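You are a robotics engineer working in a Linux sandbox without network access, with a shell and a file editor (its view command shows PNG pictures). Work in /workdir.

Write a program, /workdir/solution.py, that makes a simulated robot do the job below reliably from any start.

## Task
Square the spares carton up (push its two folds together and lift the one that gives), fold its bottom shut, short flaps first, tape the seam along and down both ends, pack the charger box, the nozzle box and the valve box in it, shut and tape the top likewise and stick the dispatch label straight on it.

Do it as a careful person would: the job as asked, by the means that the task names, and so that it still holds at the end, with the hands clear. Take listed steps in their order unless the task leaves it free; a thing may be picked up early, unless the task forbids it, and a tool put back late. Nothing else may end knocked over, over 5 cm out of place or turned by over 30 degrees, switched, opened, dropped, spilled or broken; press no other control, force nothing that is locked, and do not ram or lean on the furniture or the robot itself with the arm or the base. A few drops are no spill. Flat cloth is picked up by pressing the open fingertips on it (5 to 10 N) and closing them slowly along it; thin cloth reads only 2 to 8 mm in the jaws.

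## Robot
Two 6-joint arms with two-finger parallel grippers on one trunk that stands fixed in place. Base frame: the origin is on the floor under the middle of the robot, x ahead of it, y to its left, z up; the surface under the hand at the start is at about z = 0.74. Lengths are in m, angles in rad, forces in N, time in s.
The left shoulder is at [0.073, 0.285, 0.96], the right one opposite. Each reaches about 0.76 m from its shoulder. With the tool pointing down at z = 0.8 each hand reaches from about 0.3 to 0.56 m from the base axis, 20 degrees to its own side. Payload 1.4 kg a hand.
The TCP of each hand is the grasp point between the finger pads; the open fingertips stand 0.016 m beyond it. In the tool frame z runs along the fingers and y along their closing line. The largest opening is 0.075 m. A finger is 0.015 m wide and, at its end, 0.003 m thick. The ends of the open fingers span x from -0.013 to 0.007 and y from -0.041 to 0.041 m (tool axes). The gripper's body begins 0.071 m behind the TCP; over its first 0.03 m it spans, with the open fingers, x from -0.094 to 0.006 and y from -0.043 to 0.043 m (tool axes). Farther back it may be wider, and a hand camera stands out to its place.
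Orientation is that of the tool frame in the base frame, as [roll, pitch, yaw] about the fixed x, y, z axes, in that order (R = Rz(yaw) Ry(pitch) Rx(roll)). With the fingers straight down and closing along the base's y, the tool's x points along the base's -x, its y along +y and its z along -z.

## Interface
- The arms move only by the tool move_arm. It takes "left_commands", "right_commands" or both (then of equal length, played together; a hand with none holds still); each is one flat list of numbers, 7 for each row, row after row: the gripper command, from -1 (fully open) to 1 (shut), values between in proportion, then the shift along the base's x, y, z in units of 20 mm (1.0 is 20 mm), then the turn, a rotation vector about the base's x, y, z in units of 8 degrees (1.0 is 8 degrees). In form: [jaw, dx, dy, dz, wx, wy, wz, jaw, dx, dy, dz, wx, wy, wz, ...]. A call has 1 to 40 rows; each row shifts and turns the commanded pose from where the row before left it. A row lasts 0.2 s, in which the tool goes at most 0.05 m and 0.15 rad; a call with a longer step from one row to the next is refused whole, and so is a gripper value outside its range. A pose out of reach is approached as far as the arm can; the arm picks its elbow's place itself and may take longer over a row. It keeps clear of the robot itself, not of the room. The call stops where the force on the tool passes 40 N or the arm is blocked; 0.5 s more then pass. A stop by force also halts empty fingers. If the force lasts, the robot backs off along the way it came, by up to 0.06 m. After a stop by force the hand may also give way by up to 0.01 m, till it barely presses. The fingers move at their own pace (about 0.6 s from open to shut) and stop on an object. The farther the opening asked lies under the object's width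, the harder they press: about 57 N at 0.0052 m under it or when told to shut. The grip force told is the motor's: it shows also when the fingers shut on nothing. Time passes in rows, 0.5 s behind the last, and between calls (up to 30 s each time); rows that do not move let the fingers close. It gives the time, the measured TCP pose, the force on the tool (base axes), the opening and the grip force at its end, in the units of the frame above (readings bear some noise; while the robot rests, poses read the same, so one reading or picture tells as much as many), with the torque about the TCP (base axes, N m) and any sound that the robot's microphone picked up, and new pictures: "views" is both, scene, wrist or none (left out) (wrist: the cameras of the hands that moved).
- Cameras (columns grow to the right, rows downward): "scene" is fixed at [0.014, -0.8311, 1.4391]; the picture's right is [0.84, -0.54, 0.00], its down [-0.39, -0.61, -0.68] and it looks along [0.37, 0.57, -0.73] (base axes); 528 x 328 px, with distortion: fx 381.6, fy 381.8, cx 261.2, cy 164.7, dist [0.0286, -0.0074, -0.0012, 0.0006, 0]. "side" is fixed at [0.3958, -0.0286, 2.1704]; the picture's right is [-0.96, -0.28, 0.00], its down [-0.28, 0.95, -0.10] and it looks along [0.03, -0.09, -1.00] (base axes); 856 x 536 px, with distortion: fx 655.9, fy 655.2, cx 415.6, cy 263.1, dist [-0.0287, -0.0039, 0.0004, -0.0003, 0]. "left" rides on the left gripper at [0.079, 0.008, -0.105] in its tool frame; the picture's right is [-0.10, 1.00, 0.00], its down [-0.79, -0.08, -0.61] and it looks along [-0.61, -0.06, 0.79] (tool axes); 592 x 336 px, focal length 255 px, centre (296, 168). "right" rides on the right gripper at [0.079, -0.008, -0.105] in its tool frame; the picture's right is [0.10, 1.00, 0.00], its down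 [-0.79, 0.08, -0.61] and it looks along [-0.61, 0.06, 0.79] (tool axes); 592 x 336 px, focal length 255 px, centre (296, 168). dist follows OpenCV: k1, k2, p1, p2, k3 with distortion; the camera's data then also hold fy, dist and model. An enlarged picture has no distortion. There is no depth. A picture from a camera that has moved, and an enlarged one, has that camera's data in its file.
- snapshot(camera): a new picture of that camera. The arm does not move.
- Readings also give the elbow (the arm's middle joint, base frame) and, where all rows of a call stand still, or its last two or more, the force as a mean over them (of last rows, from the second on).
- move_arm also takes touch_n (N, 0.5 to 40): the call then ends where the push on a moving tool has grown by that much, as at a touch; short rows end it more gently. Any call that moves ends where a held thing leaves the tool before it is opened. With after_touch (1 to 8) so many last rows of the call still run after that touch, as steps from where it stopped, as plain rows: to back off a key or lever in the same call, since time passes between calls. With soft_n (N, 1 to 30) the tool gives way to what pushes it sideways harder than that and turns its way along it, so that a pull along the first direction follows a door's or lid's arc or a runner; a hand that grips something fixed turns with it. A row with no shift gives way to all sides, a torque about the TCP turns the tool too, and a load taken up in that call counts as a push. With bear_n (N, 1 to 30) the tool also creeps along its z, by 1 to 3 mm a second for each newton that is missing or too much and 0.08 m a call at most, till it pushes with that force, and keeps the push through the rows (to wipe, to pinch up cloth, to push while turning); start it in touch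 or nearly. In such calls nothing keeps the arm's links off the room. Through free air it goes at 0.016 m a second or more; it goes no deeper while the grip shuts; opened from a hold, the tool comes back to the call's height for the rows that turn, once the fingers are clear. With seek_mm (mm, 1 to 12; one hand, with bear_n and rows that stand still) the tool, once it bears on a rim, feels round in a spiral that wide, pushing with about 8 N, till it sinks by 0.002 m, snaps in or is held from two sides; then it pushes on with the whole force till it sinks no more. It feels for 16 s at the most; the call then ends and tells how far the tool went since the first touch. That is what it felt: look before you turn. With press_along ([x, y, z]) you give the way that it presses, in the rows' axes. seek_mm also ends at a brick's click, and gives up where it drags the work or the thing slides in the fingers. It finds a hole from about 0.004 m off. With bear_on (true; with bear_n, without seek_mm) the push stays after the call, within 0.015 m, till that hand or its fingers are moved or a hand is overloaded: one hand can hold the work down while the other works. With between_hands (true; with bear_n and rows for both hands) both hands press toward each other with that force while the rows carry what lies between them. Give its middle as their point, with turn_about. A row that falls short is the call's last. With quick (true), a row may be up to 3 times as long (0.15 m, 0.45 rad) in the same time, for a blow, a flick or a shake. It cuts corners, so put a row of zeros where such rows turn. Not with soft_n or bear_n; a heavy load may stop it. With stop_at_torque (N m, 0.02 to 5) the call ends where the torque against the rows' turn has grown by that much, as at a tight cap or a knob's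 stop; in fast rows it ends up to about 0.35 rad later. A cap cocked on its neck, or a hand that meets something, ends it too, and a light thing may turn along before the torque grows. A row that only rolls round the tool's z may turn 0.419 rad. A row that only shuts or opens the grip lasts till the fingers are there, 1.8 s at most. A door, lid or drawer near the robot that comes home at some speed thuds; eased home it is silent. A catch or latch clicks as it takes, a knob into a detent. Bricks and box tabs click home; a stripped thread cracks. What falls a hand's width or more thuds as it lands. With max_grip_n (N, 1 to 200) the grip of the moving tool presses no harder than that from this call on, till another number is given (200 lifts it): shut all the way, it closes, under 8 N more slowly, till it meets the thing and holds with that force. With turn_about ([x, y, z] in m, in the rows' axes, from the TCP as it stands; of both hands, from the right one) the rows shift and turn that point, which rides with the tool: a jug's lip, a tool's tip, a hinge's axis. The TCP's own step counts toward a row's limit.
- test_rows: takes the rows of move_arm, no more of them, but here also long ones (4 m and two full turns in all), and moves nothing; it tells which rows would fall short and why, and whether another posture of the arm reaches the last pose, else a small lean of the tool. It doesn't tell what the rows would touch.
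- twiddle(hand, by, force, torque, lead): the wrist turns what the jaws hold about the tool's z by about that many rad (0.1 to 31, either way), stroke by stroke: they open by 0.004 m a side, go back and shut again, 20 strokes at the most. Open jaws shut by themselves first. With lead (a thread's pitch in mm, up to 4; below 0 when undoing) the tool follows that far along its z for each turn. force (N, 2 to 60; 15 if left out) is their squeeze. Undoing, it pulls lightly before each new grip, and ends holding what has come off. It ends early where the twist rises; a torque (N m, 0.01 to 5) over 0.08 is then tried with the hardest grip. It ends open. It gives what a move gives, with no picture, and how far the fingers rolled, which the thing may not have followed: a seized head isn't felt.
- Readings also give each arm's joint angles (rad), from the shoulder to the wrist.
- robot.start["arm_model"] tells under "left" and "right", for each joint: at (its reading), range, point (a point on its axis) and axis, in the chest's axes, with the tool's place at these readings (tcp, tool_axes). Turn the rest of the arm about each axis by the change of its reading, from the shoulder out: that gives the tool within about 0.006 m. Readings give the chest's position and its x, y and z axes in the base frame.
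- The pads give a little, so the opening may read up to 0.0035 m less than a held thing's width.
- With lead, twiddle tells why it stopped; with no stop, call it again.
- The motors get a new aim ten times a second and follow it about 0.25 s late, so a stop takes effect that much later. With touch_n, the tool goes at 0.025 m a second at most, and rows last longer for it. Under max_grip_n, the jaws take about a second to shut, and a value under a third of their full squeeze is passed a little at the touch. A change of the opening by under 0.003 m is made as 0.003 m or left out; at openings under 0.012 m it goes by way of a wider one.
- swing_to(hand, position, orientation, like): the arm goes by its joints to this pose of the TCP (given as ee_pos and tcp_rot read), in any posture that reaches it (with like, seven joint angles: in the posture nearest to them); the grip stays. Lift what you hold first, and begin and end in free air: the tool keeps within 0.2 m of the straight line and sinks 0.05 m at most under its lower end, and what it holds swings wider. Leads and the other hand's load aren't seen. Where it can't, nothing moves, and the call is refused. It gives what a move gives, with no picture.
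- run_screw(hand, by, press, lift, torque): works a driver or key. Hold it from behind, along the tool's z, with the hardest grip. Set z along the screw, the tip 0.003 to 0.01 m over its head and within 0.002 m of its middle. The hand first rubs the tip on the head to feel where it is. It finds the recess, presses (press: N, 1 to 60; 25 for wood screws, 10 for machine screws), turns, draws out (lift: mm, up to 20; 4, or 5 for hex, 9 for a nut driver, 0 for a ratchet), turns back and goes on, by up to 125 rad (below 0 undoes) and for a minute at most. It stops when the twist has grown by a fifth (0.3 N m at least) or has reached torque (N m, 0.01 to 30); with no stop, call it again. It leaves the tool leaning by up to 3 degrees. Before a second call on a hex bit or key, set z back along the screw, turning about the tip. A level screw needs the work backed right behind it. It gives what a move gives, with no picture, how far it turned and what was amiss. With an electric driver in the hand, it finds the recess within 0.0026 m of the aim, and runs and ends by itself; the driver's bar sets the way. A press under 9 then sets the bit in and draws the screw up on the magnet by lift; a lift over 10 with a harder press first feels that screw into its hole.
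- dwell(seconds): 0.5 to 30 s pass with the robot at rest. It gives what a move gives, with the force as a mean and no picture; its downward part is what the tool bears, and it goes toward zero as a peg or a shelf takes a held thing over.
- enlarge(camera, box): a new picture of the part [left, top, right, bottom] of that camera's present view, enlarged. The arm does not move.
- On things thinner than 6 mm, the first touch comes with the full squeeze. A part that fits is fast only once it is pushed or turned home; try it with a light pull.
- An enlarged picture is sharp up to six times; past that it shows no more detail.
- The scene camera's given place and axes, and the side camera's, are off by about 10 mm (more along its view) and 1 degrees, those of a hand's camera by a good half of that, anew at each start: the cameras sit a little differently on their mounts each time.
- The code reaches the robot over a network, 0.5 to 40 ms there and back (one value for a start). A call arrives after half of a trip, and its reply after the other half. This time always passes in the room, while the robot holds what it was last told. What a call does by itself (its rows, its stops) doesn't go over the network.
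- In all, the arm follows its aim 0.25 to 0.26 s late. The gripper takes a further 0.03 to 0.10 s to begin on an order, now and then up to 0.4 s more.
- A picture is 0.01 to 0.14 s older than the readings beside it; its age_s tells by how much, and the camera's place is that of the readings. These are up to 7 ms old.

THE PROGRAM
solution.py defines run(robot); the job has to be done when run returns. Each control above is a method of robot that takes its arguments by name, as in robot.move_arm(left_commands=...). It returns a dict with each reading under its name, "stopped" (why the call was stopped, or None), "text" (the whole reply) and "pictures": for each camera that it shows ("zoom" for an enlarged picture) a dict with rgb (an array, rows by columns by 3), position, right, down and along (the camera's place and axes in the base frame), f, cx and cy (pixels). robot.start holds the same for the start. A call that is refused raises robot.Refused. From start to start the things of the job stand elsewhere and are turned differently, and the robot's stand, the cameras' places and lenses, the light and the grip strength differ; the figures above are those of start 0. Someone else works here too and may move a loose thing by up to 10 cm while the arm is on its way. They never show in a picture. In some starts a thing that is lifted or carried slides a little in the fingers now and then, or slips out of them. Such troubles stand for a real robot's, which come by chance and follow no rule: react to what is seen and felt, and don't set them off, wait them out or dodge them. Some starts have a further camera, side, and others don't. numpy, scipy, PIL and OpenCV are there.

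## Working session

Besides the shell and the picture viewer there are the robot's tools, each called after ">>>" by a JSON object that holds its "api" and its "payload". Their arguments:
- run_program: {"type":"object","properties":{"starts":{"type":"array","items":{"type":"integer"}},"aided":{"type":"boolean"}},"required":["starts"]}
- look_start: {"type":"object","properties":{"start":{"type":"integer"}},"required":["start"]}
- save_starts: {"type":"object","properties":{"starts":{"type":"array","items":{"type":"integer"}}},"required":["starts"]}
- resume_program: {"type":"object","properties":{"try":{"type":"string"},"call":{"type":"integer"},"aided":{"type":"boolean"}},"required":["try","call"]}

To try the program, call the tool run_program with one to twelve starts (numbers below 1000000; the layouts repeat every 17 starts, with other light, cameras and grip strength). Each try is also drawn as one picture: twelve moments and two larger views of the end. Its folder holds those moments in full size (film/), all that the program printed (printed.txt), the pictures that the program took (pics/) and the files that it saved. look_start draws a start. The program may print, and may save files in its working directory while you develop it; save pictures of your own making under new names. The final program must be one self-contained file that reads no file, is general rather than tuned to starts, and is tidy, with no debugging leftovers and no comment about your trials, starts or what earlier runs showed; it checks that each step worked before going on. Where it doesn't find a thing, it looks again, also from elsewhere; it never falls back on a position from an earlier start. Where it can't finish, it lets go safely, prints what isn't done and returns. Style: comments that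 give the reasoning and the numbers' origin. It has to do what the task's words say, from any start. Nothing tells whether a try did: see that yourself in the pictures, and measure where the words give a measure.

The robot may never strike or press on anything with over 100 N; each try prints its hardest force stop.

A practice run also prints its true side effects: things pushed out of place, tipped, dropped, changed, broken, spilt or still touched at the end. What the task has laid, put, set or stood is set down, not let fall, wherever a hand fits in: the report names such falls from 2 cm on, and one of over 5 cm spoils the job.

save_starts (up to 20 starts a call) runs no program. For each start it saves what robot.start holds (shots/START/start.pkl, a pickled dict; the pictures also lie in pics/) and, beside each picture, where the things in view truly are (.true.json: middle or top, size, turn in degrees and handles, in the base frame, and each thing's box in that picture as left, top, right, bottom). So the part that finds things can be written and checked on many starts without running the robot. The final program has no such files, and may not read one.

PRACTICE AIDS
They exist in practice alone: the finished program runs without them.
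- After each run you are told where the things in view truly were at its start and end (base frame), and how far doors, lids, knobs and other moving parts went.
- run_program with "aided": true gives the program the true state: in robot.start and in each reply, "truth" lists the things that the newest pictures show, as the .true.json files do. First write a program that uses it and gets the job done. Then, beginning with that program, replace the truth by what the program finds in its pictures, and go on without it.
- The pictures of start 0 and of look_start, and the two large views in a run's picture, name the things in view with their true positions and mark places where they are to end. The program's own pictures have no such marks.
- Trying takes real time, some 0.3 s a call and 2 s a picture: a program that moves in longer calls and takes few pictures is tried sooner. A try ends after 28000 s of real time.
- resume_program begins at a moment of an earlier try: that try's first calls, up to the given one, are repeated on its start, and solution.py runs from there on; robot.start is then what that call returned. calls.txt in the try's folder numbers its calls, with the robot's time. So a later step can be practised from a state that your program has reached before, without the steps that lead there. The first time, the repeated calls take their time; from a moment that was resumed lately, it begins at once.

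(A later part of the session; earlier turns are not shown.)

```bash
cd /workdir; for s in 36 24; do L=runs/096_start$s/log.txt; n=$(grep -n "roller is off" $L | head -1 | cut -d: -f1); echo == $s; sed -n "$((n-22)),$((n+3))p" $L | grep -v "heard: rip" | cut -c1-200; done; echo; for L in runs/09[36]_*/log.txt; do echo $L $(grep -E "\. \[ ?0.136 +-0.0(08|3|57) +(70|67|64)\. +-6.5" $L | sed -E 's/.*\] \[([^]]*)\] \[ *([-0-9.]+).*/\2/' | tr '\n' ' ') "|" $(grep -E "(anchored|taped) " $L | sed -E 's/.*yaw ([-0-9]+).*/\1/' | cut -c1-4 | tr '\n' ' '); done
```

```text
== 36
[1170 1645s]  . [-0.06   0.012  8.     0.     7.5  ] [-1. -2. -1.] [ 6.  0. -4.] 0 |  | l miss[-7  8 -5] felt[  0   0 -10] r miss[ 1 -7 -1] felt[-2  0 -5]
[1171 1646s]  . [-0.03   0.012  8.     0.     7.5  ] [ 0. -5. -0.] [ 6.  0. -4.] 0 |  | l miss[-7  8 -5] felt[  0   0 -10] r miss[-2 -7  0] felt[  3   2 -10]
[1172 1646s] up | sh 90 b 94,-,90,90 t 96,90,90,90 wall(0.485,-0.187,0.792) yaw -66 tilt 90 | l miss[-7  8 -5] felt[  0   0 -10] r miss[-2 -7  0] felt[  3   2 -10]
[1172 1646s] anchor (-0.098, 0.072) -33.0 1.0 |  | l miss[-7  8 -5] felt[  0   0 -10] r miss[-2 -7  0] felt[  3   2 -10]
[1174 1653s] anchored | sh 90 b 94,-,90,90 t 96,90,90,90 wall(0.485,-0.187,0.792) yaw -66 tilt 90 | l miss[0 3 0] felt[-1 -1 -8] r miss[-3 -6  0] felt[ 3  2 -9]
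[1177 1656s]  . [-0.01   0.012 18.     0.     7.5  ] [-3. -6. -0.] [ 0.  0. -5.] 2 |  | l miss[-1  3 -1] felt[ -1  -1 -12] r miss[ -1 -12   0] felt[  5   2 -12]
[1178 1658s]  . [ 0.01   0.012 28.     0.     7.5  ] [ 2. -1. -1.] [ 0.  0. -5.] 0 |  | l miss[-1  3 -1] felt[ -1  -1 -12] r miss[ 1 -5 -1] felt[-5  0 -3]
[1179 1660s]  . [ 0.03   0.012 38.     0.     7.5  ] [ 2. -4. -1.] [ 0.  0. -6.] 0 |  | l miss[-1  3 -1] felt[  0  -1 -12] r miss[-1 -6 -1] felt[ 1  0 -9]
[1181 1663s]  . [ 0.05   0.012 47.     0.     7.5  ] [ 3. -2.  0.] [ 0.  0. -7.] 1 |  | l miss[-1  3 -1] felt[  0  -1 -12] r miss[-2 -1  0] felt[  4  -1 -10]
[1182 1664s]  . [ 0.07   0.012 55.     0.     7.5  ] [ 2. -5. -1.] [ 0.  0. -8.] 0 |  | l miss[-1  3 -1] felt[ -1  -1 -12] r miss[-4 -4 -1] felt[ 3 -1 -9]
[1183 1666s]  . [ 0.09   0.012 62.     0.     7.5  ] [ 2. -3. -0.] [ 0.  0. -8.] 0 |  | l miss[-1  3 -1] felt[ -1  -1 -12] r miss[-2 -3  0] felt[ 2  0 -8]
[1184 1668s]  . [ 0.104  0.012 66.     0.     7.5  ] [ 3. -3. -0.] [ 0.  0. -9.] 0 |  | l miss[-1  3 -1] felt[ -1  -1 -12] r miss[-2 -2  0] felt[ 2  0 -8]
[1188 1671s]  . [ 0.114  0.012 68.     0.     7.5  ] [ 18.  14. -31.] [  0.   0. -15.] 3 |  | l miss[-1  3 -1] felt[ -1  -1 -12] r miss[ -7  48 -31] felt[ 5 -4 -5]
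[1188 1671s] trouble: the roller is off its way ['attempt:2920', 'seal:2283', 'tape:2239', 'roll:2190']
[1194 1692s]    ['heard: snap']
[1198 1694s] held slid [-1. -1. -1.] turned [ 0. -1. -3.] (0.78 252) | vs truth [ 2.  7. -1.]
[1210 1707s] refresh gun x 0.436 y -0.626 yaw 29 (0.77 286) | gun 3,7,1(0.77 286)
== 24
[507 774s]  . [ 0.01   0.012 28.     0.     7.5  ] [-2.  6.  2.] [ 0.  0. -3.] 0 |  | l miss[-2  5 -3] felt[  0  -2 -11] r miss[ 8 -1  2] felt[-4  0 -6]
[508 776s]  . [ 0.03   0.012 38.     0.     7.5  ] [-3.  4.  1.] [ 0.  0. -3.] 0 |  | l miss[-2  5 -3] felt[  0  -2 -11] r miss[ 6 -3  1] felt[-3  0 -8]
[509 778s]  . [ 0.05   0.012 47.     0.     7.5  ] [-0.  1. -0.] [ 0.  0. -3.] 0 |  | l miss[-2  5 -3] felt[  0  -2 -11] r miss[ 2 -3  0] felt[-1  0 -8]
[510 779s]  . [ 0.07   0.012 55.     0.     7.5  ] [-3. -1.  0.] [ 0.  0. -3.] 0 |  | l miss[-2  5 -3] felt[  0  -2 -11] r miss[ 2 -6  0] felt[-1  0 -8]
[511 781s]  . [ 0.09   0.012 62.     0.     7.5  ] [-2. -3.  0.] [ 0.  0. -3.] 0 |  | l miss[-2  5 -3] felt[  0  -2 -12] r miss[ 0 -6  0] felt[ 1  0 -9]
[512 782s]  . [ 0.104  0.012 66.     0.     7.5  ] [-4. -3. -0.] [ 0.  0. -3.] 0 |  | l miss[-2  5 -3] felt[  0  -2 -12] r miss[ 0 -7  0] felt[ 0  0 -8]
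[513 783s]  . [ 0.114  0.012 68.     0.     7.5  ] [-4. -3.  0.] [ 0.  0. -2.] 0 |  | l miss[-2  5 -3] felt[  0  -2 -12] r miss[ 1 -7  0] felt[ 0  0 -8]
[514 784s]  . [ 0.114  0.012 68.     0.     0.5  ] [-2. -4.  3.] [ 0.  0. -2.] 0 |  | l miss[-2  5 -3] felt[  0  -2 -12] r miss[-1 -6  3] felt[ 1  0 -2]
[516 786s]  . [ 0.142  0.016 70.     0.     0.   ] [-2. -6.  3.] [ 0.  0. -2.] 1 |  | l miss[-2  5 -3] felt[  0  -2 -12]
[517 788s]  . [ 0.142 -0.008 70.     0.     0.   ] [-2. -7.  1.] [ 0.  0. -2.] 0 |  | l miss[-2  4 -3] felt[  0  -2 -12]
[518 788s]  . [ 0.136 -0.008 70.    -1.     0.   ] [-5. -6. -2.] [ 0.  0. -2.] 0 |  | l miss[-2  4 -3] felt[  0  -1 -12] r miss[-3 -7  0] felt[ 2 -2 -2]
[520 790s]  . [ 0.136 -0.008 70.    -6.5    0.   ] [-3. -5.  1.] [-11.   0.  -2.] 1 |  | l miss[-1  5 -3] felt[ -2   1 -12] r miss[-3 -5  3] felt[ 6 -7 -2]
[521 791s]  . [ 0.136 -0.03  67.    -6.5    0.   ] [-0. -3. -2.] [-11.   0.  -2.] 0 |  | l miss[-1  5 -3] felt[ -2   1 -12] r miss[-2 -2  1] felt[ 6 -7 -2]
[522 792s]  . [ 0.136 -0.057 64.    -6.5    0.   ] [-0. -2. -2.] [-11.   0.  -2.] 0 |  | l miss[-1  5 -4] felt[ -2   1 -12] r miss[-2 -1  0] felt[ 5 -7 -2]
[524 794s]  . [ 0.136 -0.057 55.    -4.     0.   ] [-22. -14.  -2.] [-11.   0.  -2.] 1 |  | l miss[ 0  5 -4] felt[ -1   0 -12] r miss[ -3 -26   0] felt[ 2 -2  0]
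[524 794s] trouble: the roller is off its way ['attempt:2920', 'seal:2283', 'tape:2243', 'roll:2190']
[530 806s] trouble: no free way for the right arm ['return_gun:2163', 'travel:1069', 'travel:553', 'route:526']
[533 831s] trouble: no free way for the right arm ['look:1187', 'travel:1069', 'travel:553', 'route:526']
[533 831s] trouble: no free way for the right arm ['return_gun:2163', 'travel:1069', 'travel:553', 'route:526']

runs/093_start20/log.txt -2. -2. -2. -5. -5. -6. | -62 -62 -62 -61 -61 -61
runs/093_start25/log.txt -5. -5. -5. | -63 -63 -63
runs/093_start29/log.txt -0. -1. -1. -5. -5. -5. | -66 -66 -66 -61 -61 -61
runs/093_start31/log.txt -3. -3. -3. -5. -5. -5. | -65 -65 -65 -63 -63 -63
runs/093_start32/log.txt -7. -6. -6. | -66 -66 -66
runs/093_start33/log.txt 1. 2. 2. | -67 -54 -54
runs/096_start23/log.txt -3. -3. -3. -3. -4. -5. | -62 -62 -62 -63 -63 -63
runs/096_start24/log.txt -11. -11. -11. -8. -8. -9. -8. -9. -9. | -63 -57 -57 -57 -64 -64 -64
runs/096_start36/log.txt -3. -3. -3. | -67 -67 -67 -66
runs/096_start38/log.txt -3. -3. -4. -6. -6. -6. | -61 -61 -61 -62 -62 -62
runs/096_start42/log.txt -16. -16. -16. | -66 -61 -61
runs/096_start50/log.txt 1. 2. -20. | -67 -44 -44
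```

```bash
cd /workdir; sed -n 190,226p src/b_arm.py; sed -n 304,352p src/b_arm.py
```

```text
    def levers(self, q, point):
        """Joint torques per newton (6 x 3) for a force at this point of the tool."""
        p, R, places, axes = self.chain(q)
        return np.cross(axes, p + R @ point - places[:6])

    def give(self, q):
        """How far the pushing point gives way for each newton (3 x 3)."""
        levers = self.levers(q, self.point)
        return levers.T @ (levers / STIFFNESS[:, None])

    def bearable(self, push):
        """The push, cut down to what the soft joints can keep up."""
        return push / max(norm(self.give(self.aim) @ push) / STRAIN, 1)

    def sag(self, q):
        """How far the joints stay behind their command in free air. The motors know the arm's own weight (as if 13 N
        at the elbow and 12 N at the wrist), but not what the hand holds."""
        cargo = self.levers(q, self.weight_at) @ Z * self.weight
        own = self.levers(q, vec(-0.04, 0, -0.145)) @ Z * 12 - np.eye(6)[1] * 13 * UPPER * np.sin(q[1])
        return (LAG + GEAR_LOSS * np.abs(own + cargo) / STIFFNESS) * self.drift + self.bias + cargo / STIFFNESS

    def command_for(self, q, push):
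        """The pose to ask for so that the soft joints come to rest at q and push with that force."""
        self.drift = np.clip(self.drift + (q - self.aim) / 0.003, -1, 1)
        self.aim, self.push = q, push
        q = q + self.sag(q) + self.levers(q, self.point) @ push / STIFFNESS
        return self.chain(np.clip(q, RANGE[:, 0] + 0.005, RANGE[:, 1] - 0.005))[:2]

    def tip(self, q=None):
        """Where the tool's pushing point is."""
        p, R, _ = self.true(q)
        return p + R @ self.point

    def miss(self):
        return self.tip() - self.tip(self.aim)


    def settle(self, name):
        """Rows only shift the command; where that is not known for sure, a swing to the present pose sets it anew."""
        arm = self.arms[name]
        if arm.unsure:
            q = arm.q
            p, R = arm.chain(q + arm.sag(q))[:2]
            with suppress(Trouble):
                self.call("swing_to", hand=name, position=p.tolist(), orientation=Rotation.from_matrix(R).as_euler("xyz").tolist(), like=np.insert(q, 2, 0).tolist())
                arm.aim, arm.command, arm.push, arm.unsure = q, (p, R), np.zeros(3), False

    def move(self, speed=0.1, swivel=35, rate=20, wait=0, **ways):
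        """Straight moves through waypoints (left=..., right=...), the hands keeping step with each other."""
        ways = {name: way if isinstance(way, list) else [way] for name, way in ways.items()}
        last = {name: arm.here(arm.jaw, arm.push) for name, arm in self.arms.items()}
        tracks = {name: [] for name in ways}
        for i in range(max(map(len, ways.values()))):
            legs = {name: (last[name], way[min(i, len(way) - 1)]) for name, way in ways.items()}
            seconds = max(max(norm(b.p - a.p) / speed, np.degrees(norm(rotvec(b.R @ a.R.T))) / swivel, norm(b.push - a.push) / rate)
                          for a, b in legs.values())
            count = int(seconds / 0.2 - 1e-6) + 1
            for name, (a, b) in legs.items():
                arm, jaw = self.arms[name], a.jaw if b.jaw is None else b.jaw
                for f in np.arange(1, count + 1) / count:
                    q = arm.posture(Way(a.p + f * (b.p - a.p), matrix(f * rotvec(b.R @ a.R.T)) @ a.R))
                    tracks[name].append((q, jaw, a.push + f * (b.push - a.push)))
                last[name] = Way(b.p, b.R, jaw, b.push)
        # The spheres are about 10 mm fatter than the arms.
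        gap = sphere_gap(*[arm.spheres(np.array([arm.aim] + [q for q, _, _ in tracks.get(name, [])])) for name, arm in self.arms.items()])
        if gap.min() < min(gap[0] - 0.003, -0.012):
            raise Trouble("the arms would meet")
        self.play({name: track + track[-1:] * round(wait / 0.2) for name, track in tracks.items()})

    def grip(self, name, opening, force=200):
        """Work the jaws of a hand that stands still; gives the opening reached."""
        arm = self.arms[name]
        self.play({name: [(arm.aim, opening, arm.push)] * 4}, max_grip_n=force)
        return arm.width

    def trim(self, *names):
        """Take out what friction has left of the error, before fine work near this pose."""
        for name in names:
            arm = self.arms[name]
            short = arm.aim - arm.q
            # A joint that has to go back must first cross its friction band.
            back = (np.abs(short) > 0.004) & (short * arm.drift < 0)
            arm.drift[back] = np.sign(short[back])
            arm.bias += short * np.where(back, 0.5, 1)
        self.play({name: [(self.arms[name].aim, self.arms[name].jaw, self.arms[name].push)] for name in names})
```

```bash
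cd /workdir; L=runs/096_start42/log.txt; n=$(grep -n "DONE pack_box nozzle" $L | head -1 | cut -d: -f1); tail -n +$n $L | cut -c1-230 | head -75
```

```text
[739 1120s] DONE pack_box nozzle box 1 |  |
[745 1128s] refresh valve box x 0.343 y 0.234 yaw -180 (0.80 142) | val -4,4,-0(0.80 142)
[745 1128s] box valve box right [ 0.045 16.    -1.     4.     0.   ] (180, 12) 0.301 |  |
[751 1148s] glance valve box x 0.349 y 0.234 yaw -180 (0.91 126) | val 1,3,0(0.91 126)
[755 1151s] take [0.001 0.005 0.004] | sh 88 b 96,-,90,- t -0,-,-1.9,- wall(0.431,-0.180,0.792) yaw -64 tilt 90 |
[759 1161s] trouble: a move was stopped: stopped in row 10 (right hand): the held thing left the tool; the commanded pose is now the measured one ['pack_box:2502', 'travel:1069', 'travel:561', 'play:406']
[774 1192s] see_carton carton left end 2 right end -2 near -1 far -2 x 0.352 y -0.215 yaw -64 shear 88 sealed 1 (0.45 178) | sh 88 b 96,90,-,90 t -0,-1.5,-1.9,1 wall(0.431,-0.180,0.792) yaw -64 tilt 90
[779 1199s] refresh gun x 0.368 y -0.654 yaw 25 (0.81 147) | gun 3,4,2(0.81 147)
[790 1216s] find valve box r0 0.557,0.025,-81 (0.32 44); r1 0.327,-0.255,-64 (0.33 14); r2 0.318,-0.246,-150 (0.33 12); | truth [0.439, 0.096, 0.833] 67.0 1
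[822 1272s] find valve box r0 0.566,0.026,-79 (0.44 184); r1 0.558,0.022,-79 (0.36 182); r2 0.627,-0.331,12 (0.26 108); | truth [0.439, 0.096, 0.833] 67.0 1
[822 1272s] RECOVERED
[828 1306s] refresh valve box x 0.567 y 0.028 yaw -79 (0.44 55) | val 128,-68,-56(0.44 55)
[828 1306s] box valve box left [ 0.057 56.     1.    10.     0.   ] (0, 0) -0.766 |  |
[828 1306s] relay 0.325 0.215 -70 (170, 0) 0.38 |  |
[832 1316s] glance valve box x 0.568 y 0.028 yaw -80 (0.58 58) | val 129,-67,-57(0.58 58)
[836 1320s] take [-0.002 -0.001 -0.003] | sh 88 b 96,-,90,- t -0,-1.5,-1.9,1 wall(0.431,-0.180,0.792) yaw -64 tilt 90 |
[838 1326s] trouble: the valve box was missed ['work:2936', 'attempt:2920', 'pack_box:2495', 'take_box:2447']
[852 1356s] see_carton carton left end 4 right end -4 near 0 far -2 x 0.352 y -0.214 yaw -64 shear 88 sealed 1 (0.43 175) | sh 88 b 96,90,-,90 t -0,-1.5,-1.9,1 wall(0.431,-0.180,0.792) yaw -64 tilt 90
[858 1364s] refresh valve box x 0.574 y 0.027 yaw -80 (0.46 51) | val 134,-68,-57(0.46 51)
[863 1370s] refresh gun x 0.369 y -0.654 yaw 25 (0.81 148) | gun 3,4,2(0.81 148)
[863 1370s] RECOVERED
[869 1375s] refresh valve box x 0.569 y 0.024 yaw -80 (0.45 57) | val 130,-71,-57(0.45 57)
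[869 1375s] box valve box left [ 0.057 56.     1.    10.    -8.   ] (0, 0) -0.766 |  |
[869 1375s] relay 0.43 0.215 -70 (170, 0) 0.218 |  |
[874 1392s] glance valve box x 0.576 y 0.024 yaw -81 (0.65 64) | val 137,-71,-58(0.65 64)
[878 1396s] take [ 0.005 -0.002  0.007] | sh 88 b 96,-,90,- t -0,-1.5,-1.9,1 wall(0.431,-0.180,0.792) yaw -64 tilt 90 |
[880 1403s] trouble: the valve box was missed ['work:2936', 'attempt:2920', 'pack_box:2495', 'take_box:2447']
[894 1434s] see_carton carton left end 4 right end -4 near 2 far -2 x 0.352 y -0.214 yaw -64 shear 88 sealed 1 (0.44 182) | sh 88 b 96,90,-,90 t -0,-1.5,-1.9,1 wall(0.431,-0.180,0.792) yaw -64 tilt 90
[900 1441s] refresh valve box x 0.576 y 0.016 yaw -87 (0.45 46) | val 136,-79,-64(0.45 46)
[905 1447s] refresh gun x 0.368 y -0.655 yaw 25 (0.81 149) | gun 3,4,2(0.81 149)
[905 1447s] RECOVERED
[911 1452s] refresh valve box x 0.574 y 0.014 yaw -86 (0.47 50) | val 134,-81,-63(0.47 50)
[911 1452s] box valve box left [ 0.057 56.     1.    10.     0.   ] (0, 0) -1.042 |  |
[911 1452s] relay 0.43 0.215 -70 (180, 0) 0.121 |  |
[916 1467s] glance valve box x 0.580 y 0.011 yaw -87 (0.60 46) | val 140,-84,-64(0.60 46)
[920 1471s] take [ 0.001 -0.002  0.   ] | sh 88 b 96,-,90,- t -0,-1.5,-1.9,1 wall(0.431,-0.180,0.792) yaw -64 tilt 90 |
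[921 1476s] trouble: a move was stopped: stopped in row 1 (left hand): the held thing left the tool; the commanded pose is now the measured one ['take_box:2446', '<genexpr>:2446', 'grip:457', 'play:406']
[937 1508s] see_carton carton left end 4 right end -4 near 2 far -2 x 0.352 y -0.214 yaw -64 shear 88 sealed 1 (0.47 195) | sh 88 b 96,90,-,90 t -0,-1.5,-1.9,1 wall(0.431,-0.180,0.792) yaw -64 tilt 90
[943 1516s] refresh valve box x 0.573 y 0.007 yaw -83 (0.50 52) | val 134,-88,-60(0.50 52)
[948 1522s] refresh gun x 0.368 y -0.654 yaw 25 (0.81 148) | gun 3,4,2(0.81 148)
[948 1522s] RECOVERED
[954 1527s] refresh valve box x 0.572 y 0.008 yaw -83 (0.49 52) | val 133,-87,-60(0.49 52)
[954 1527s] box valve box left [ 0.057 56.     1.    10.     0.   ] (0, 0) -0.951 |  |
[954 1527s] relay 0.325 0.215 -70 (180, 0) -0.014 |  |
[959 1544s] glance valve box x 0.573 y 0.007 yaw -83 (0.57 50) | val 134,-89,-60(0.57 50)
[963 1547s] take [ 0.002 -0.    -0.   ] | sh 88 b 96,-,90,- t -0,-1.5,-1.9,1 wall(0.431,-0.180,0.792) yaw -64 tilt 90 |
[964 1553s] trouble: a move was stopped: stopped in row 1 (left hand): the held thing left the tool; the commanded pose is now the measured one ['take_box:2446', '<genexpr>:2446', 'grip:457', 'play:406']
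[980 1585s] see_carton carton left end 4 right end -4 near 2 far -2 x 0.352 y -0.214 yaw -64 shear 88 sealed 1 (0.46 188) | sh 88 b 96,90,-,90 t -0,-1.5,-1.9,1 wall(0.431,-0.180,0.792) yaw -64 tilt 90
[986 1592s] refresh valve box x 0.569 y 0.001 yaw -81 (0.50 52) | val 129,-94,-58(0.50 52)
[991 1599s] refresh gun x 0.368 y -0.654 yaw 25 (0.79 143) | gun 3,4,2(0.79 143)
[991 1599s] RECOVERED
[997 1603s] refresh valve box x 0.567 y -0.000 yaw -80 (0.46 51) | val 127,-96,-57(0.46 51)
[997 1603s] box valve box right [0.033 8.    1.    4.    0.   ] (0, 12) -1.048 |  |
[997 1603s] relay 0.29 0.18 -70 (170, -12) 0.032 |  |
[1002 1619s] glance valve box x 0.570 y -0.001 yaw -82 (0.55 52) | val 131,-97,-59(0.55 52)
[1006 1622s] take [-0. -0. -0.] | sh 88 b 96,-,90,- t -0,-1.5,-1.9,1 wall(0.431,-0.180,0.792) yaw -64 tilt 90 |
[1008 1630s] trouble: the valve box was missed ['work:2936', 'attempt:2920', 'pack_box:2495', 'take_box:2447']
[1016 1651s] GAVE UP
[1016 1651s] cpu 280
```

```bash
cd /workdir; L=runs/096_start36/log.txt; n=$(grep -n "roller is off" $L | head -1 | cut -d: -f1); tail -n +$n $L | grep -v -E "heard: rip|refresh (gun|.* box)" | grep -v -E "\]  \. " | cut -c1-200 | head -60; echo; sed -n 1,32p $L | cut -c1-200
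```

```text
[1188 1671s] trouble: the roller is off its way ['attempt:2920', 'seal:2283', 'tape:2239', 'roll:2190']
[1194 1692s]    ['heard: snap']
[1198 1694s] held slid [-1. -1. -1.] turned [ 0. -1. -3.] (0.78 252) | vs truth [ 2.  7. -1.]
[1218 1726s] see_carton carton left end 92 right end 84 near 78 far 90 x 0.401 y -0.217 yaw -65 shear 90 sealed 1 (0.76 398) | sh 90 b 94,-,90,90 t 96,90,90,90 wall(0.485,-0.187,0.792) yaw -66 tilt 90
[1232 1738s] see_carton carton left end 92 right end 84 near 78 far 90 x 0.400 y -0.217 yaw -65 shear 90 sealed 1 (0.75 825) | sh 90 b 94,-,90,90 t 96,90,90,90 wall(0.485,-0.187,0.792) yaw -66 tilt 90
[1238 1746s] RECOVERED
[1245 1756s] plan hold 0/29 0/25 0.568 |  |
[1249 1763s] glance carton left end 92 right end 84 near 78 far 90 x 0.406 y -0.215 yaw -65 shear 90 sealed 1 (0.52 153) | sh 90 b 94,-,90,90 t 96,90,90,90 wall(0.485,-0.187,0.792) yaw -66 tilt 90
[1265 1771s] glance carton left end 92 right end 84 near 90 far 90 x 0.403 y -0.220 yaw -66 shear 90 sealed 1 (0.49 140) | sh 90 b 94,-,90,90 t 96,90,90,90 wall(0.485,-0.187,0.792) yaw -66 tilt 90
[1269 1776s] glance gun x 0.436 y -0.626 yaw 30 (0.86 216) | gun 3,8,2(0.86 216)
[1278 1790s] held slid [ 4. -2. -6.] turned [ 0. -0. -0.] (0.38 86) | vs truth [-2.  6. -6.]
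[1279 1792s] top [-0.    -0.    -0.002] |  | l miss[-4 13 -3] felt[ 1 -2 -9] r miss[ 1  0 -2] felt[ 0  0 -5]
[1285 1796s] held slid [ 5. -2. -8.] turned [-1. -1. -1.] (0.64 151) | vs truth [-2.  7. -6.]
[1304 1816s] up | sh 90 b 94,-,90,90 t 96,90,90,90 wall(0.485,-0.187,0.792) yaw -66 tilt 90 | l miss[-4 13 -4] felt[  1  -2 -11] r miss[ 0 -9  0] felt[  4   2 -11]
[1304 1816s] anchor (-0.07, 0.062) -33.0 0.745 |  | l miss[-4 13 -4] felt[  1  -2 -11] r miss[ 0 -9  0] felt[  4   2 -11]
[1305 1819s]    ['left (row 1: the arm would meet the other arm; short by 0.004 m and 0.017 rad)']
[1305 1819s] trouble: an arm fell short ['tape:2236', 'move:452', 'play:409', 'fell_short:420']
[1313 1841s]    ['heard: snap']
[1316 1841s] held slid [-1. -2. -1.] turned [-0. -1. -3.] (0.77 251) | vs truth [ 3.  7. -1.]
[1336 1873s] see_carton carton left end 92 right end 84 near 90 far 90 x 0.401 y -0.218 yaw -66 shear 90 sealed 1 (0.77 414) | sh 90 b 94,-,90,90 t 96,90,90,90 wall(0.485,-0.187,0.792) yaw -66 tilt 90
[1350 1885s] see_carton carton left end 92 right end 84 near 90 far 90 x 0.400 y -0.218 yaw -65 shear 90 sealed 1 (0.74 843) | sh 90 b 94,-,90,90 t 96,90,90,90 wall(0.485,-0.187,0.792) yaw -66 tilt 90
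[1356 1893s] RECOVERED
[1363 1904s] plan hold 0/25 0.567 |  |
[1367 1911s] glance carton left end 92 right end 84 near 90 far 90 x 0.406 y -0.215 yaw -65 shear 90 sealed 1 (0.51 142) | sh 90 b 94,-,90,90 t 96,90,90,90 wall(0.485,-0.187,0.792) yaw -66 tilt 90
[1381 1918s] glance carton left end 92 right end 84 near 90 far 90 x 0.402 y -0.219 yaw -66 shear 90 sealed 1 (0.52 147) | sh 90 b 94,-,90,90 t 96,90,90,90 wall(0.485,-0.187,0.792) yaw -66 tilt 90
[1385 1923s] glance gun x 0.435 y -0.625 yaw 28 (0.87 216) | gun 4,8,2(0.87 216)
[1394 1936s] held slid [ 2. -1. -7.] turned [ 0. -0. -1.] (0.43 97) | vs truth [-1.  6. -6.]
[1395 1938s] top [-0.    -0.    -0.003] |  | l miss[ 0  6 -4] felt[ 1 -1 -9] r miss[ 0  0 -3] felt[ 0  0 -6]
[1401 1943s] held slid [ 2. -2. -8.] turned [-0. -1. -1.] (0.65 151) | vs truth [-2.  8. -5.]
[1419 1962s] up | sh 89 b 94,-,90,90 t 96,90,90,90 wall(0.485,-0.187,0.792) yaw -66 tilt 90 | l miss[ 0  6 -4] felt[ 1 -2 -9] r miss[ 0 -9 -1] felt[  3   2 -10]
[1419 1962s] anchor (-0.07, 0.062) -33.0 0.797 |  | l miss[ 0  6 -4] felt[ 1 -2 -9] r miss[ 0 -9 -1] felt[  3   2 -10]
[1420 1964s]    ['left (row 2: the arm would meet the other arm; short by 0.007 m and 0.017 rad)']
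[1420 1964s] trouble: an arm fell short ['tape:2236', 'move:452', 'play:409', 'fell_short:420']
[1428 1987s]    ['heard: snap']
[1431 1987s] held slid [-3. -2. -1.] turned [ 0. -1. -3.] (0.81 265) | vs truth [ 2.  8. -1.]
[1445 2008s] GAVE UP
[1445 2008s] cpu 237

[56 90s] calibrated 0.892 |  |
[68 135s] gun 4,8,2(0.88 426) fee -8,6,0(0.72 257) lea -2,11,1(0.62 297) cha -8,6,0(1.00 207) noz -8,4,1(0.86 249) val -8,4,1(0.87 107) [ 0.4 -0.2] [1.04 0.9  1.   0.93 1.03 0.92 0.99 0.94]
[68 135s] DONE survey 0 |  |
[69 135s] plan [ 0.06 35.   25.   10.  ] 0.411 | sh 2.0 b 0,-,0,0 t -,-,-,0 wall(0.395,-0.185,0.742) yaw -90 tilt 0 |
[75 150s] glance carton x 0.389 y -0.266 yaw -90 shear 2 lying 1 (0.79 345) | sh 2.0 b 0,-0,0,0 t 0,-,0,- wall(0.395,-0.185,0.742) yaw -90 tilt 0
[79 154s] (0, 5) 0.415 | sh 2.0 b 0,-0,0,0 t 0,-,-,0 wall(0.397,-0.176,0.743) yaw -91 tilt 0 | l miss[0 3 4] felt[  3 -10 -11] r miss[-4  9 -4] felt[0 4 1]
[81 156s] (15, 12) 0.409 | sh 2.0 b 0,-0,0,0 t 0,-,0,0 wall(0.397,-0.175,0.752) yaw -91 tilt 4 | l miss[-1  1  4] felt[  3 -16 -15] r miss[-9 11 -5] felt[ 0 11  1]
[82 158s] trouble: a move was stopped: stopped in row 5 (left hand): the force on the tool passed its limit at 41 N (the readings are from after the stop); the commanded ['square:1641', 'go:1616', 'mo
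[97 188s] see_carton carton x 0.388 y -0.257 yaw -91 shear 2 lying 1 (0.88 438) | sh 2.0 b 0,-,0,0 t 0,-,0,0 wall(0.396,-0.177,0.742) yaw -91 tilt 0
[103 196s] refresh charger box x 0.460 y 0.170 yaw -121 (0.94 240) | cha -10,6,0(0.94 240)
[103 196s] refresh nozzle box x 0.295 y 0.061 yaw -45 (0.92 183) | noz -9,4,1(0.92 183)
[103 196s] refresh valve box x 0.281 y 0.185 yaw -52 (0.90 131) | val -10,5,1(0.90 131)
[109 203s] refresh gun x 0.433 y -0.619 yaw 12 (0.86 261) | gun 4,6,2(0.86 261)
[109 203s] RECOVERED
[110 203s] plan [ 0.1 35.  25.  10. ] 0.615 | sh 2.0 b 0,0,-,0 t -,0,-,0 wall(0.396,-0.177,0.742) yaw -91 tilt 0 |
[118 231s] glance carton x 0.388 y -0.257 yaw -91 shear 2 lying 1 (0.88 381) | sh 2.0 b 0,0,0,0 t 0,-,-,- wall(0.396,-0.177,0.742) yaw -91 tilt 0
[122 236s] (0, 5) 0.415 | sh 2.0 b 0,0,0,0 t 0,-,0,0 wall(0.398,-0.166,0.742) yaw -91 tilt 0 | l miss[2 4 4] felt[  2 -10 -11] r miss[-4 11 -4] felt[0 3 1]
[124 238s] (15, 12) 0.408 | sh 2.0 b 0,0,0,0 t 0,-,0,0 wall(0.397,-0.166,0.752) yaw -92 tilt 4 | l miss[1 1 4] felt[  2 -15 -14] r miss[-9 12 -5] felt[ 1 10  1]
[125 240s] trouble: a move was stopped: stopped in row 4 (left hand): the force on the tool passed its limit at 43 N (the readings are from after the stop); the commanded ['square:1641', 'go:1616', 'm
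[140 270s] see_carton carton x 0.387 y -0.248 yaw -92 shear 2 lying 1 (0.87 432) | sh 2.0 b -1,-,0,0 t 0,-,-0,0 wall(0.397,-0.167,0.742) yaw -92 tilt 0
[146 278s] refresh charger box x 0.460 y 0.170 yaw -121 (0.94 240) | cha -10,6,0(0.94 240)
[146 278s] refresh nozzle box x 0.295 y 0.061 yaw -45 (0.91 182) | noz -9,5,1(0.91 182)
[146 278s] refresh valve box x 0.281 y 0.185 yaw -52 (0.91 131) | val -10,5,1(0.91 131)
[152 285s] refresh gun x 0.433 y -0.619 yaw 12 (0.87 262) | gun 4,6,2(0.87 262)
[152 285s] RECOVERED
[153 285s] plan [ 0.1 35.  25.  10. ] 0.719 | sh 2.0 b -1,0,-,0 t 0,-0,-,- wall(0.397,-0.167,0.742) yaw -92 tilt 0 |
[161 313s] glance carton x 0.387 y -0.247 yaw -92 shear 2 lying 1 (0.89 386) | sh 2.0 b -1,0,0,0 t 0,-,-,- wall(0.397,-0.167,0.742) yaw -92 tilt 0
[165 317s] (0, 5) 0.415 | sh 2.0 b -1,0,0,0 t 0,-,-0,0 wall(0.397,-0.157,0.742) yaw -92 tilt 0 | l miss[1 4 4] felt[  2 -10 -10] r miss[-2 10 -3] felt[0 3 1]
[167 319s] (15, 12) 0.408 | sh 2.0 b -1,0,0,0 t 0,-,-0,0 wall(0.395,-0.156,0.751) yaw -92 tilt 4 | l miss[0 2 4] felt[  1 -15 -13] r miss[-8 12 -4] felt[ 1 10  1]
[168 321s] trouble: a move was stopped: stopped in row 5 (left hand): the force on the tool passed its limit at 40 N (the readings are from after the stop); the commanded ['square:1641', 'go:1616', 'm
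[171 325s] trouble: a move was stopped: stopped in row 4 (left hand): the force on the tool passed its limit at 40 N (the readings are from after the stop); the commanded ['attempt:2920', 'get_clear:2
[183 351s] see_carton carton x 0.383 y -0.238 yaw -93 shear 2 lying 1 (0.89 437) | sh 2.0 b -0,-,0,0 t 0,-,0,0 wall(0.394,-0.158,0.742) yaw -93 tilt 0
```

View /workdir/runs/096_start42/film.png

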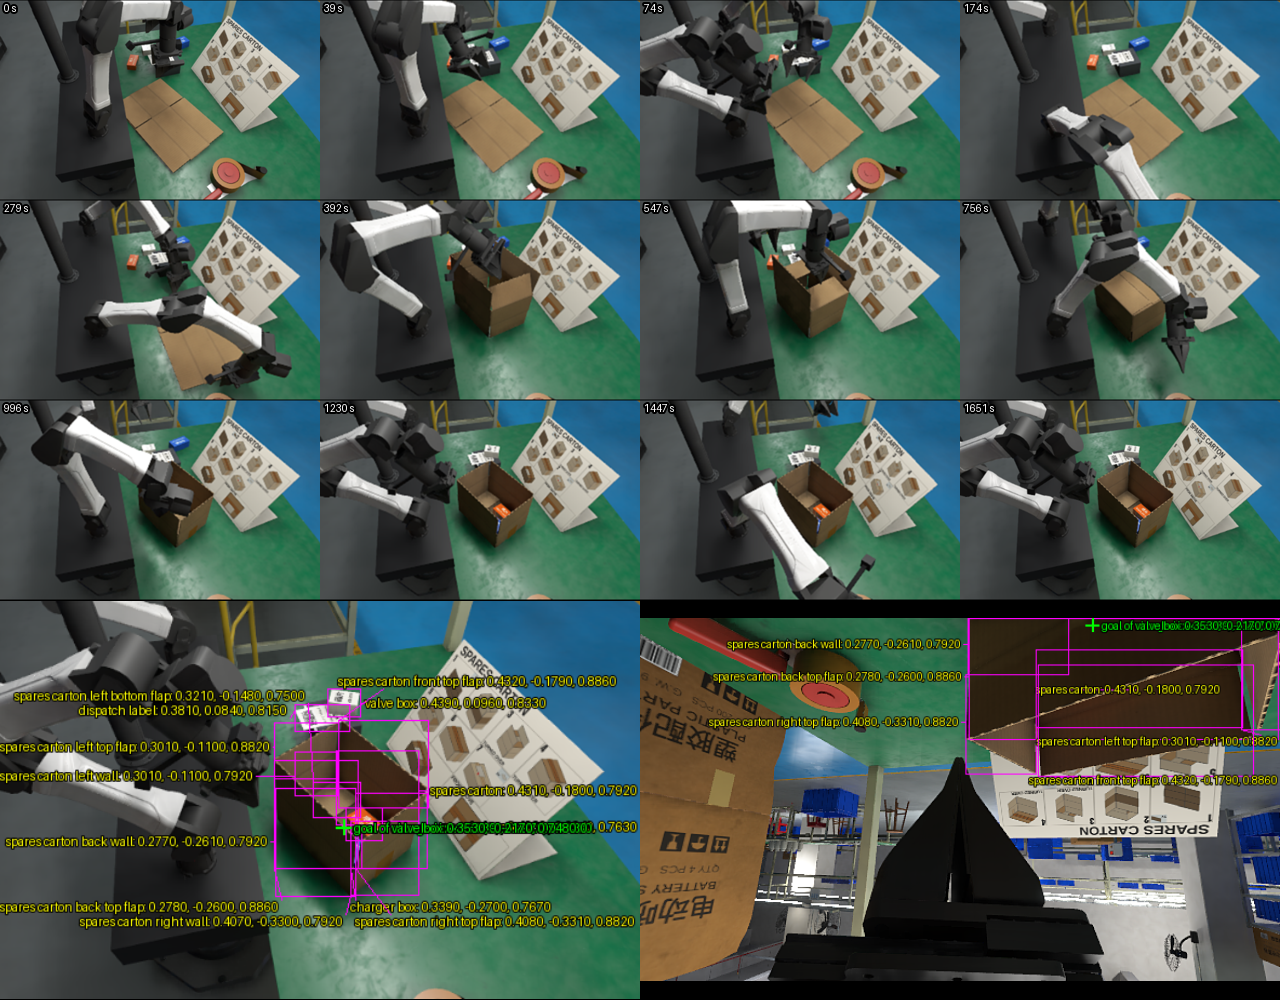

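```bash
cd /workdir; L=runs/096_start36/log.txt; sed -n 33,52p $L | grep -v refresh | cut -c1-200; echo == 23; L=runs/096_start23/log.txt; grep -v -E "refresh|heard" $L | sed -n 3,50p | cut -c1-220
```

```text
[195 366s] RECOVERED
[196 366s] plan [ 0.14 35.   25.   10.  ] 0.69 | sh 2.0 b -0,-0,-,0 t 0,-0,-,- wall(0.394,-0.158,0.742) yaw -93 tilt 0 |
[204 394s] glance carton x 0.383 y -0.238 yaw -93 shear 2 lying 1 (0.89 398) | sh 2.0 b -0,-0,0,0 t 0,-,-,- wall(0.394,-0.158,0.742) yaw -93 tilt 0
[208 399s] (0, 5) 0.419 | sh 2.0 b -0,-0,0,0 t 0,-,-,0 wall(0.395,-0.151,0.742) yaw -93 tilt 0 | l miss[-2  5  4] felt[  3 -12 -13] r miss[-6  8 -3] felt[0 4 1]
[210 401s] (15, 12) 0.408 | sh 2.0 b -0,-0,0,0 t 0,-,0,0 wall(0.391,-0.147,0.751) yaw -95 tilt 4 | l miss[-3  1  4] felt[  2 -17 -15] r miss[-20  13  -4] felt[ 2 11  0]
[212 404s] (30, 12) 0.395 | sh 29 b -0,-0,0,0 t 0,-,0,- wall(0.399,-0.154,0.742) yaw -95 tilt 0 | l miss[ 4 -6  5] felt[  0 -13 -12] r miss[-10   8   2] felt[ 2 11 -3]
[214 407s] (65, 4) 0.353 | sh 63 b -0,-0,0,0 t 1.4,-0,0,- wall(0.397,-0.156,0.743) yaw -93 tilt 0 | l miss[  1   8 -16] felt[-3 -1  5] r miss[-2 -2  7] felt[ 2  4 -5]
[216 412s] (110, 2) 0.237 | sh 114 b -0,-0,0,0 t 1.3,-0,0,- wall(0.386,-0.288,0.747) yaw -91 tilt 2 | l miss[ -3   1 -12] felt[-1  1  2] r miss[-6 10 -8] felt[ 0  0 -2]
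[218 414s] left off | sh 112 b -0,-0,0,0 t 1.3,-0,-,0 wall(0.385,-0.287,0.742) yaw -91 tilt 0 | r miss[-7  9 -9] felt[ 0  1 -2]
[221 426s] (142, 0.5) 0.701 | sh 135 b -0,-0,0,0 t -,-0,0,0 wall(0.385,-0.287,0.742) yaw -91 tilt 0 | r miss[-11 -22   3] felt[ 0  4 -6]
[223 430s] (80, 0) 0.84 | sh 86 b -,-0,0,0 t -,-0,0,0 wall(0.382,-0.281,0.742) yaw -92 tilt 0 |
[230 441s] see_carton carton x 0.377 y -0.283 yaw -91 shear 86 lying 1 (0.79 301) | sh 86 b -0,-0,0,0 t 1.3,-0,-,0 wall(0.382,-0.281,0.742) yaw -92 tilt 0
[230 441s] DONE square 0 |  |
[231 441s] plan [-0.07 58.   38.  ] 0.797 [ 0.4   -0.2    0.877] | sh 86 b -0,-0,0,0 t 1.3,-0,-,0 wall(0.382,-0.281,0.742) yaw -92 tilt 0 |
[236 455s] glance carton x 0.377 y -0.282 yaw -91 shear 86 lying 1 (0.78 227) | sh 86 b -0,-0,0,0 t 1.3,-,0,0 wall(0.382,-0.281,0.742) yaw -92 tilt 0
[242 465s] up 0.003 | sh 82 b -0,-0,0,-13 t 1.2,-,1.4,0 wall(0.286,-0.237,0.885) yaw -62 tilt 79 |
== 23
[68 133s] DONE survey 0 |  |
[68 133s] bring [ 0.44  -0.32   0.747] -85 0.767 |  |
[77 173s] see_carton carton x 0.436 y -0.326 yaw -87 shear 2 lying 1 (0.97 361) | sh 2.0 b 0,-,0,0 t 0,-,-0,0 wall(0.433,-0.243,0.742) yaw -87 tilt 0
[78 173s] plan [ 0.1 35.  25.  10. ] 1.0 | sh 2.0 b 0,-,0,0 t 0,-,-0,0 wall(0.433,-0.243,0.742) yaw -87 tilt 0 |
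[85 192s] glance carton x 0.436 y -0.326 yaw -87 shear 2 lying 1 (0.91 405) | sh 2.0 b 0,-0,0,0 t 0,-,-,0 wall(0.433,-0.243,0.742) yaw -87 tilt 0
[89 197s] (0, 5) 0.413 | sh 2.0 b 0,-0,0,0 t 0,-,-,0 wall(0.433,-0.230,0.742) yaw -87 tilt 0 | l miss[-2  3 -1] felt[ 1 -6 -6] r miss[-3 11 -3] felt[0 4 0]
[91 199s] (15, 12) 0.407 | sh 2.0 b 0,-0,0,0 t 0,-,-,0 wall(0.432,-0.229,0.752) yaw -87 tilt 5 | l miss[-3  1 -1] felt[  1 -13 -10] r miss[-6 13 -1] felt[ 0 11 -1]
[93 202s] (30, 12) 0.393 | sh 30 b -0,-0,0,-0 t 0,-0,-,-0 wall(0.431,-0.230,0.742) yaw -88 tilt 0 | l miss[-3  1 -1] felt[  1 -13  -9] r miss[-10  17   6] felt[ 1 10 -4]
[94 205s] trouble: a move was stopped: stopped in row 12 (left hand): the arm was blocked (hand on something outside); the commanded pose is now the measured one ['square:1648', 'go:1616', 'move:452', 'play:406']
[109 236s] see_carton carton x 0.425 y -0.290 yaw -87 shear 30 lying 1 (0.41 196) | sh 10 b -0,-0,1,-0 t 0,-,0,0 wall(0.423,-0.216,0.742) yaw -87 tilt 0
[121 259s] RECOVERED
[122 259s] plan [ 0.12 25.   25.   10.  ] 1.0 | sh 10 b -,-0,-,-0 t 0,-0,-,0 wall(0.423,-0.216,0.742) yaw -87 tilt 0 |
[130 286s] glance carton x 0.425 y -0.290 yaw -87 shear 30 lying 1 (0.35 137) | sh 10 b -0,-,1,-0 t 0,-0,0,0 wall(0.423,-0.216,0.742) yaw -87 tilt 0
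[134 291s] (0, 5) 0.382 | sh 10 b -0,-,1,-0 t 0,-0,0,0 wall(0.423,-0.216,0.742) yaw -87 tilt 0 | l miss[ 0  1 -1] felt[ 1 -5 -6] r miss[-4 26 -5] felt[-1  1  1]
[136 294s] (65, 4) 0.285 | sh 10 b -0,-,1,-0 t 0,-0,0,0 wall(0.429,-0.239,0.761) yaw -89 tilt 9 | l miss[  6 -21  17] felt[ 0 -2  0] r miss[-3 24 -5] felt[-1  0  2]
[138 299s] (110, 2) 0.203 | sh 8.1 b 0,-,0,-0 t 0,0,0,0 wall(0.431,-0.342,0.742) yaw -85 tilt 0 | l miss[ -1 -10   8] felt[ 0 -1 -1] r miss[-17  19 -23] felt[-1  0  2]
[140 301s] left off | sh 8.1 b 0,-,0,-0 t 0,0,0,0 wall(0.431,-0.342,0.742) yaw -85 tilt 0 | r miss[-15  16 -21] felt[-1  0  1]
[143 312s] (142, 0.5) 0.728 | sh 8.1 b 0,-,0,-0 t 0,0,0,0 wall(0.431,-0.342,0.742) yaw -85 tilt 0 | r miss[-17   8 -17] felt[ 0  0 -1]
[145 316s] (80, 0) 0.895 | sh 8.1 b 0,-,0,-0 t -,0,0,0 wall(0.431,-0.342,0.742) yaw -85 tilt 0 |
[152 327s] see_carton carton x 0.437 y -0.424 yaw -85 shear 8 lying 1 (0.91 391) | sh 8.1 b 0,-,0,-0 t 0,0,0,0 wall(0.431,-0.342,0.742) yaw -85 tilt 0
[152 327s] trouble: the tube did not stay open ['work:2936', 'attempt:2920', 'square:1660']
[154 330s] bent right 4 J4 ['attempt', 'get_clear']
[154 330s] bent right 8 J4 ['attempt', 'get_clear']
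[165 359s] see_carton carton x 0.437 y -0.425 yaw -85 shear 2 lying 1 (0.50 235) | sh 8.1 b 0,-,0,-0 t 0,0,0,0 wall(0.431,-0.342,0.742) yaw -85 tilt 0
[177 375s] RECOVERED
[177 375s] bring [ 0.46  -0.32   0.747] -85 0.8 |  |
[187 415s] see_carton carton x 0.462 y -0.324 yaw -86 shear 2 lying 1 (0.50 238) | sh 6.2 b 0,-,0,0 t 0,-,0,0 wall(0.458,-0.240,0.742) yaw -86 tilt 0
[188 415s] plan [ 0.1 25.  25.  10. ] 1.0 | sh 6.2 b 0,-,0,0 t 0,-,0,0 wall(0.458,-0.240,0.742) yaw -86 tilt 0 |
[195 435s] glance carton x 0.461 y -0.322 yaw -86 shear 2 lying 1 (0.39 174) | sh 6.2 b 0,-0,0,0 t 0,-,-,0 wall(0.458,-0.240,0.742) yaw -86 tilt 0
[199 441s] (0, 5) 0.414 | sh 5.9 b 0,-0,0,0 t 0,-,0,0 wall(0.458,-0.225,0.742) yaw -86 tilt 0 | l miss[-3  3 -1] felt[ 1 -6 -6] r miss[-4 11 -3] felt[0 4 0]
[201 443s] (15, 12) 0.402 | sh 18 b 0,-0,0,0 t 0,-0,-,0 wall(0.458,-0.225,0.742) yaw -86 tilt 0 | l miss[-4  1 -1] felt[  2 -13 -10] r miss[-3 19  2] felt[-1  9 -2]
[203 446s] (30, 12) 0.388 | sh 35 b 0,-0,0,0 t 0,-0,-,0 wall(0.458,-0.226,0.742) yaw -86 tilt 0 | l miss[-4  1 -1] felt[  1 -13 -10] r miss[-3 23  7] felt[ 0  9 -4]
[204 449s] trouble: a move was stopped: stopped in row 12 (left hand): the arm was blocked (hand on something outside); the commanded pose is now the measured one ['square:1648', 'go:1616', 'move:452', 'play:406']
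[219 480s] see_carton carton x 0.395 y -0.260 yaw -101 shear 30 lying 1 (0.45 201) | sh 8.3 b 0,-,0,0 t 0,-0,0,0 wall(0.411,-0.189,0.742) yaw -101 tilt 0
[231 503s] RECOVERED
[231 503s] bring [ 0.44  -0.32   0.786] -85 0.8 |  |
[241 551s] see_carton carton x 0.392 y -0.275 yaw -101 shear 5 lying 1 (0.95 448) | sh 4.6 b 0,-,0,0 t 0,-0,0,0 wall(0.409,-0.194,0.742) yaw -101 tilt 0
[242 551s] plan [ 0.1 15.  40.  10. ] 0.584 | sh 4.6 b 0,-,0,0 t 0,-,0,0 wall(0.409,-0.194,0.742) yaw -101 tilt 0 |
[249 570s] glance carton x 0.392 y -0.275 yaw -101 shear 5 lying 1 (0.81 349) | sh 4.6 b 0,-0,0,0 t 0,-0,-,0 wall(0.409,-0.194,0.742) yaw -101 tilt 0
[253 575s] (0, 5) 0.417 | sh 4.4 b 0,-0,0,0 t 0,-0,-,0 wall(0.411,-0.182,0.742) yaw -101 tilt 0 | l miss[-4  6  0] felt[ 2 -8 -9] r miss[ 1 11 -2] felt[0 3 0]
[255 577s] (15, 12) 0.401 | sh 15 b 0,-0,0,0 t 1,-0,-,0 wall(0.408,-0.176,0.742) yaw -103 tilt 0 | l miss[-6  3  0] felt[  1 -15 -13] r miss[-14  23  -1] felt[ 4  9 -2]
[257 579s] (30, 12) 0.392 | sh 30 b 0,-0,0,0 t 1.3,-0,-,0 wall(0.408,-0.177,0.742) yaw -103 tilt 0 | l miss[-6  2  0] felt[  1 -15 -13] r miss[-12  20   1] felt[ 4  9 -4]
[259 582s] (65, 4) 0.352 | sh 64 b 0,-0,0,0 t 3.2,-0,-,0 wall(0.404,-0.182,0.744) yaw -100 tilt 1 | l miss[ -8  14 -18] felt[-2 -4  3] r miss[-4  4  5] felt[ 3  3 -5]
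[261 587s] (110, 2) 0.238 | sh 116 b 0,-0,0,0 t 1.3,-0,-,0 wall(0.389,-0.285,0.749) yaw -99 tilt 3 | l miss[ -9   1 -11] felt[0 0 2] r miss[ 3 10 -3] felt[ 0  0 -3]
[263 590s] left off | sh 113 b 0,-0,0,0 t 1.3,-0,-,0 wall(0.386,-0.285,0.742) yaw -97 tilt 0 | r miss[ 2 10 -4] felt[ 0  0 -4]
[266 600s] (142, 0.5) 0.697 | sh 135 b 0,-0,0,0 t -,-0,0,0 wall(0.386,-0.285,0.742) yaw -97 tilt 0 | r miss[ -9 -23   9] felt[ 2  4 -9]
[268 604s] (80, 0) 0.83 | sh 86 b -,-0,0,0 t -,-0,0,0 wall(0.383,-0.281,0.742) yaw -98 tilt 0 |
[275 615s] see_carton carton x 0.381 y -0.285 yaw -97 shear 87 lying 1 (0.77 325) | sh 86 b 0,-0,0,0 t 1.3,-0,-,0 wall(0.383,-0.281,0.742) yaw -98 tilt 0
```

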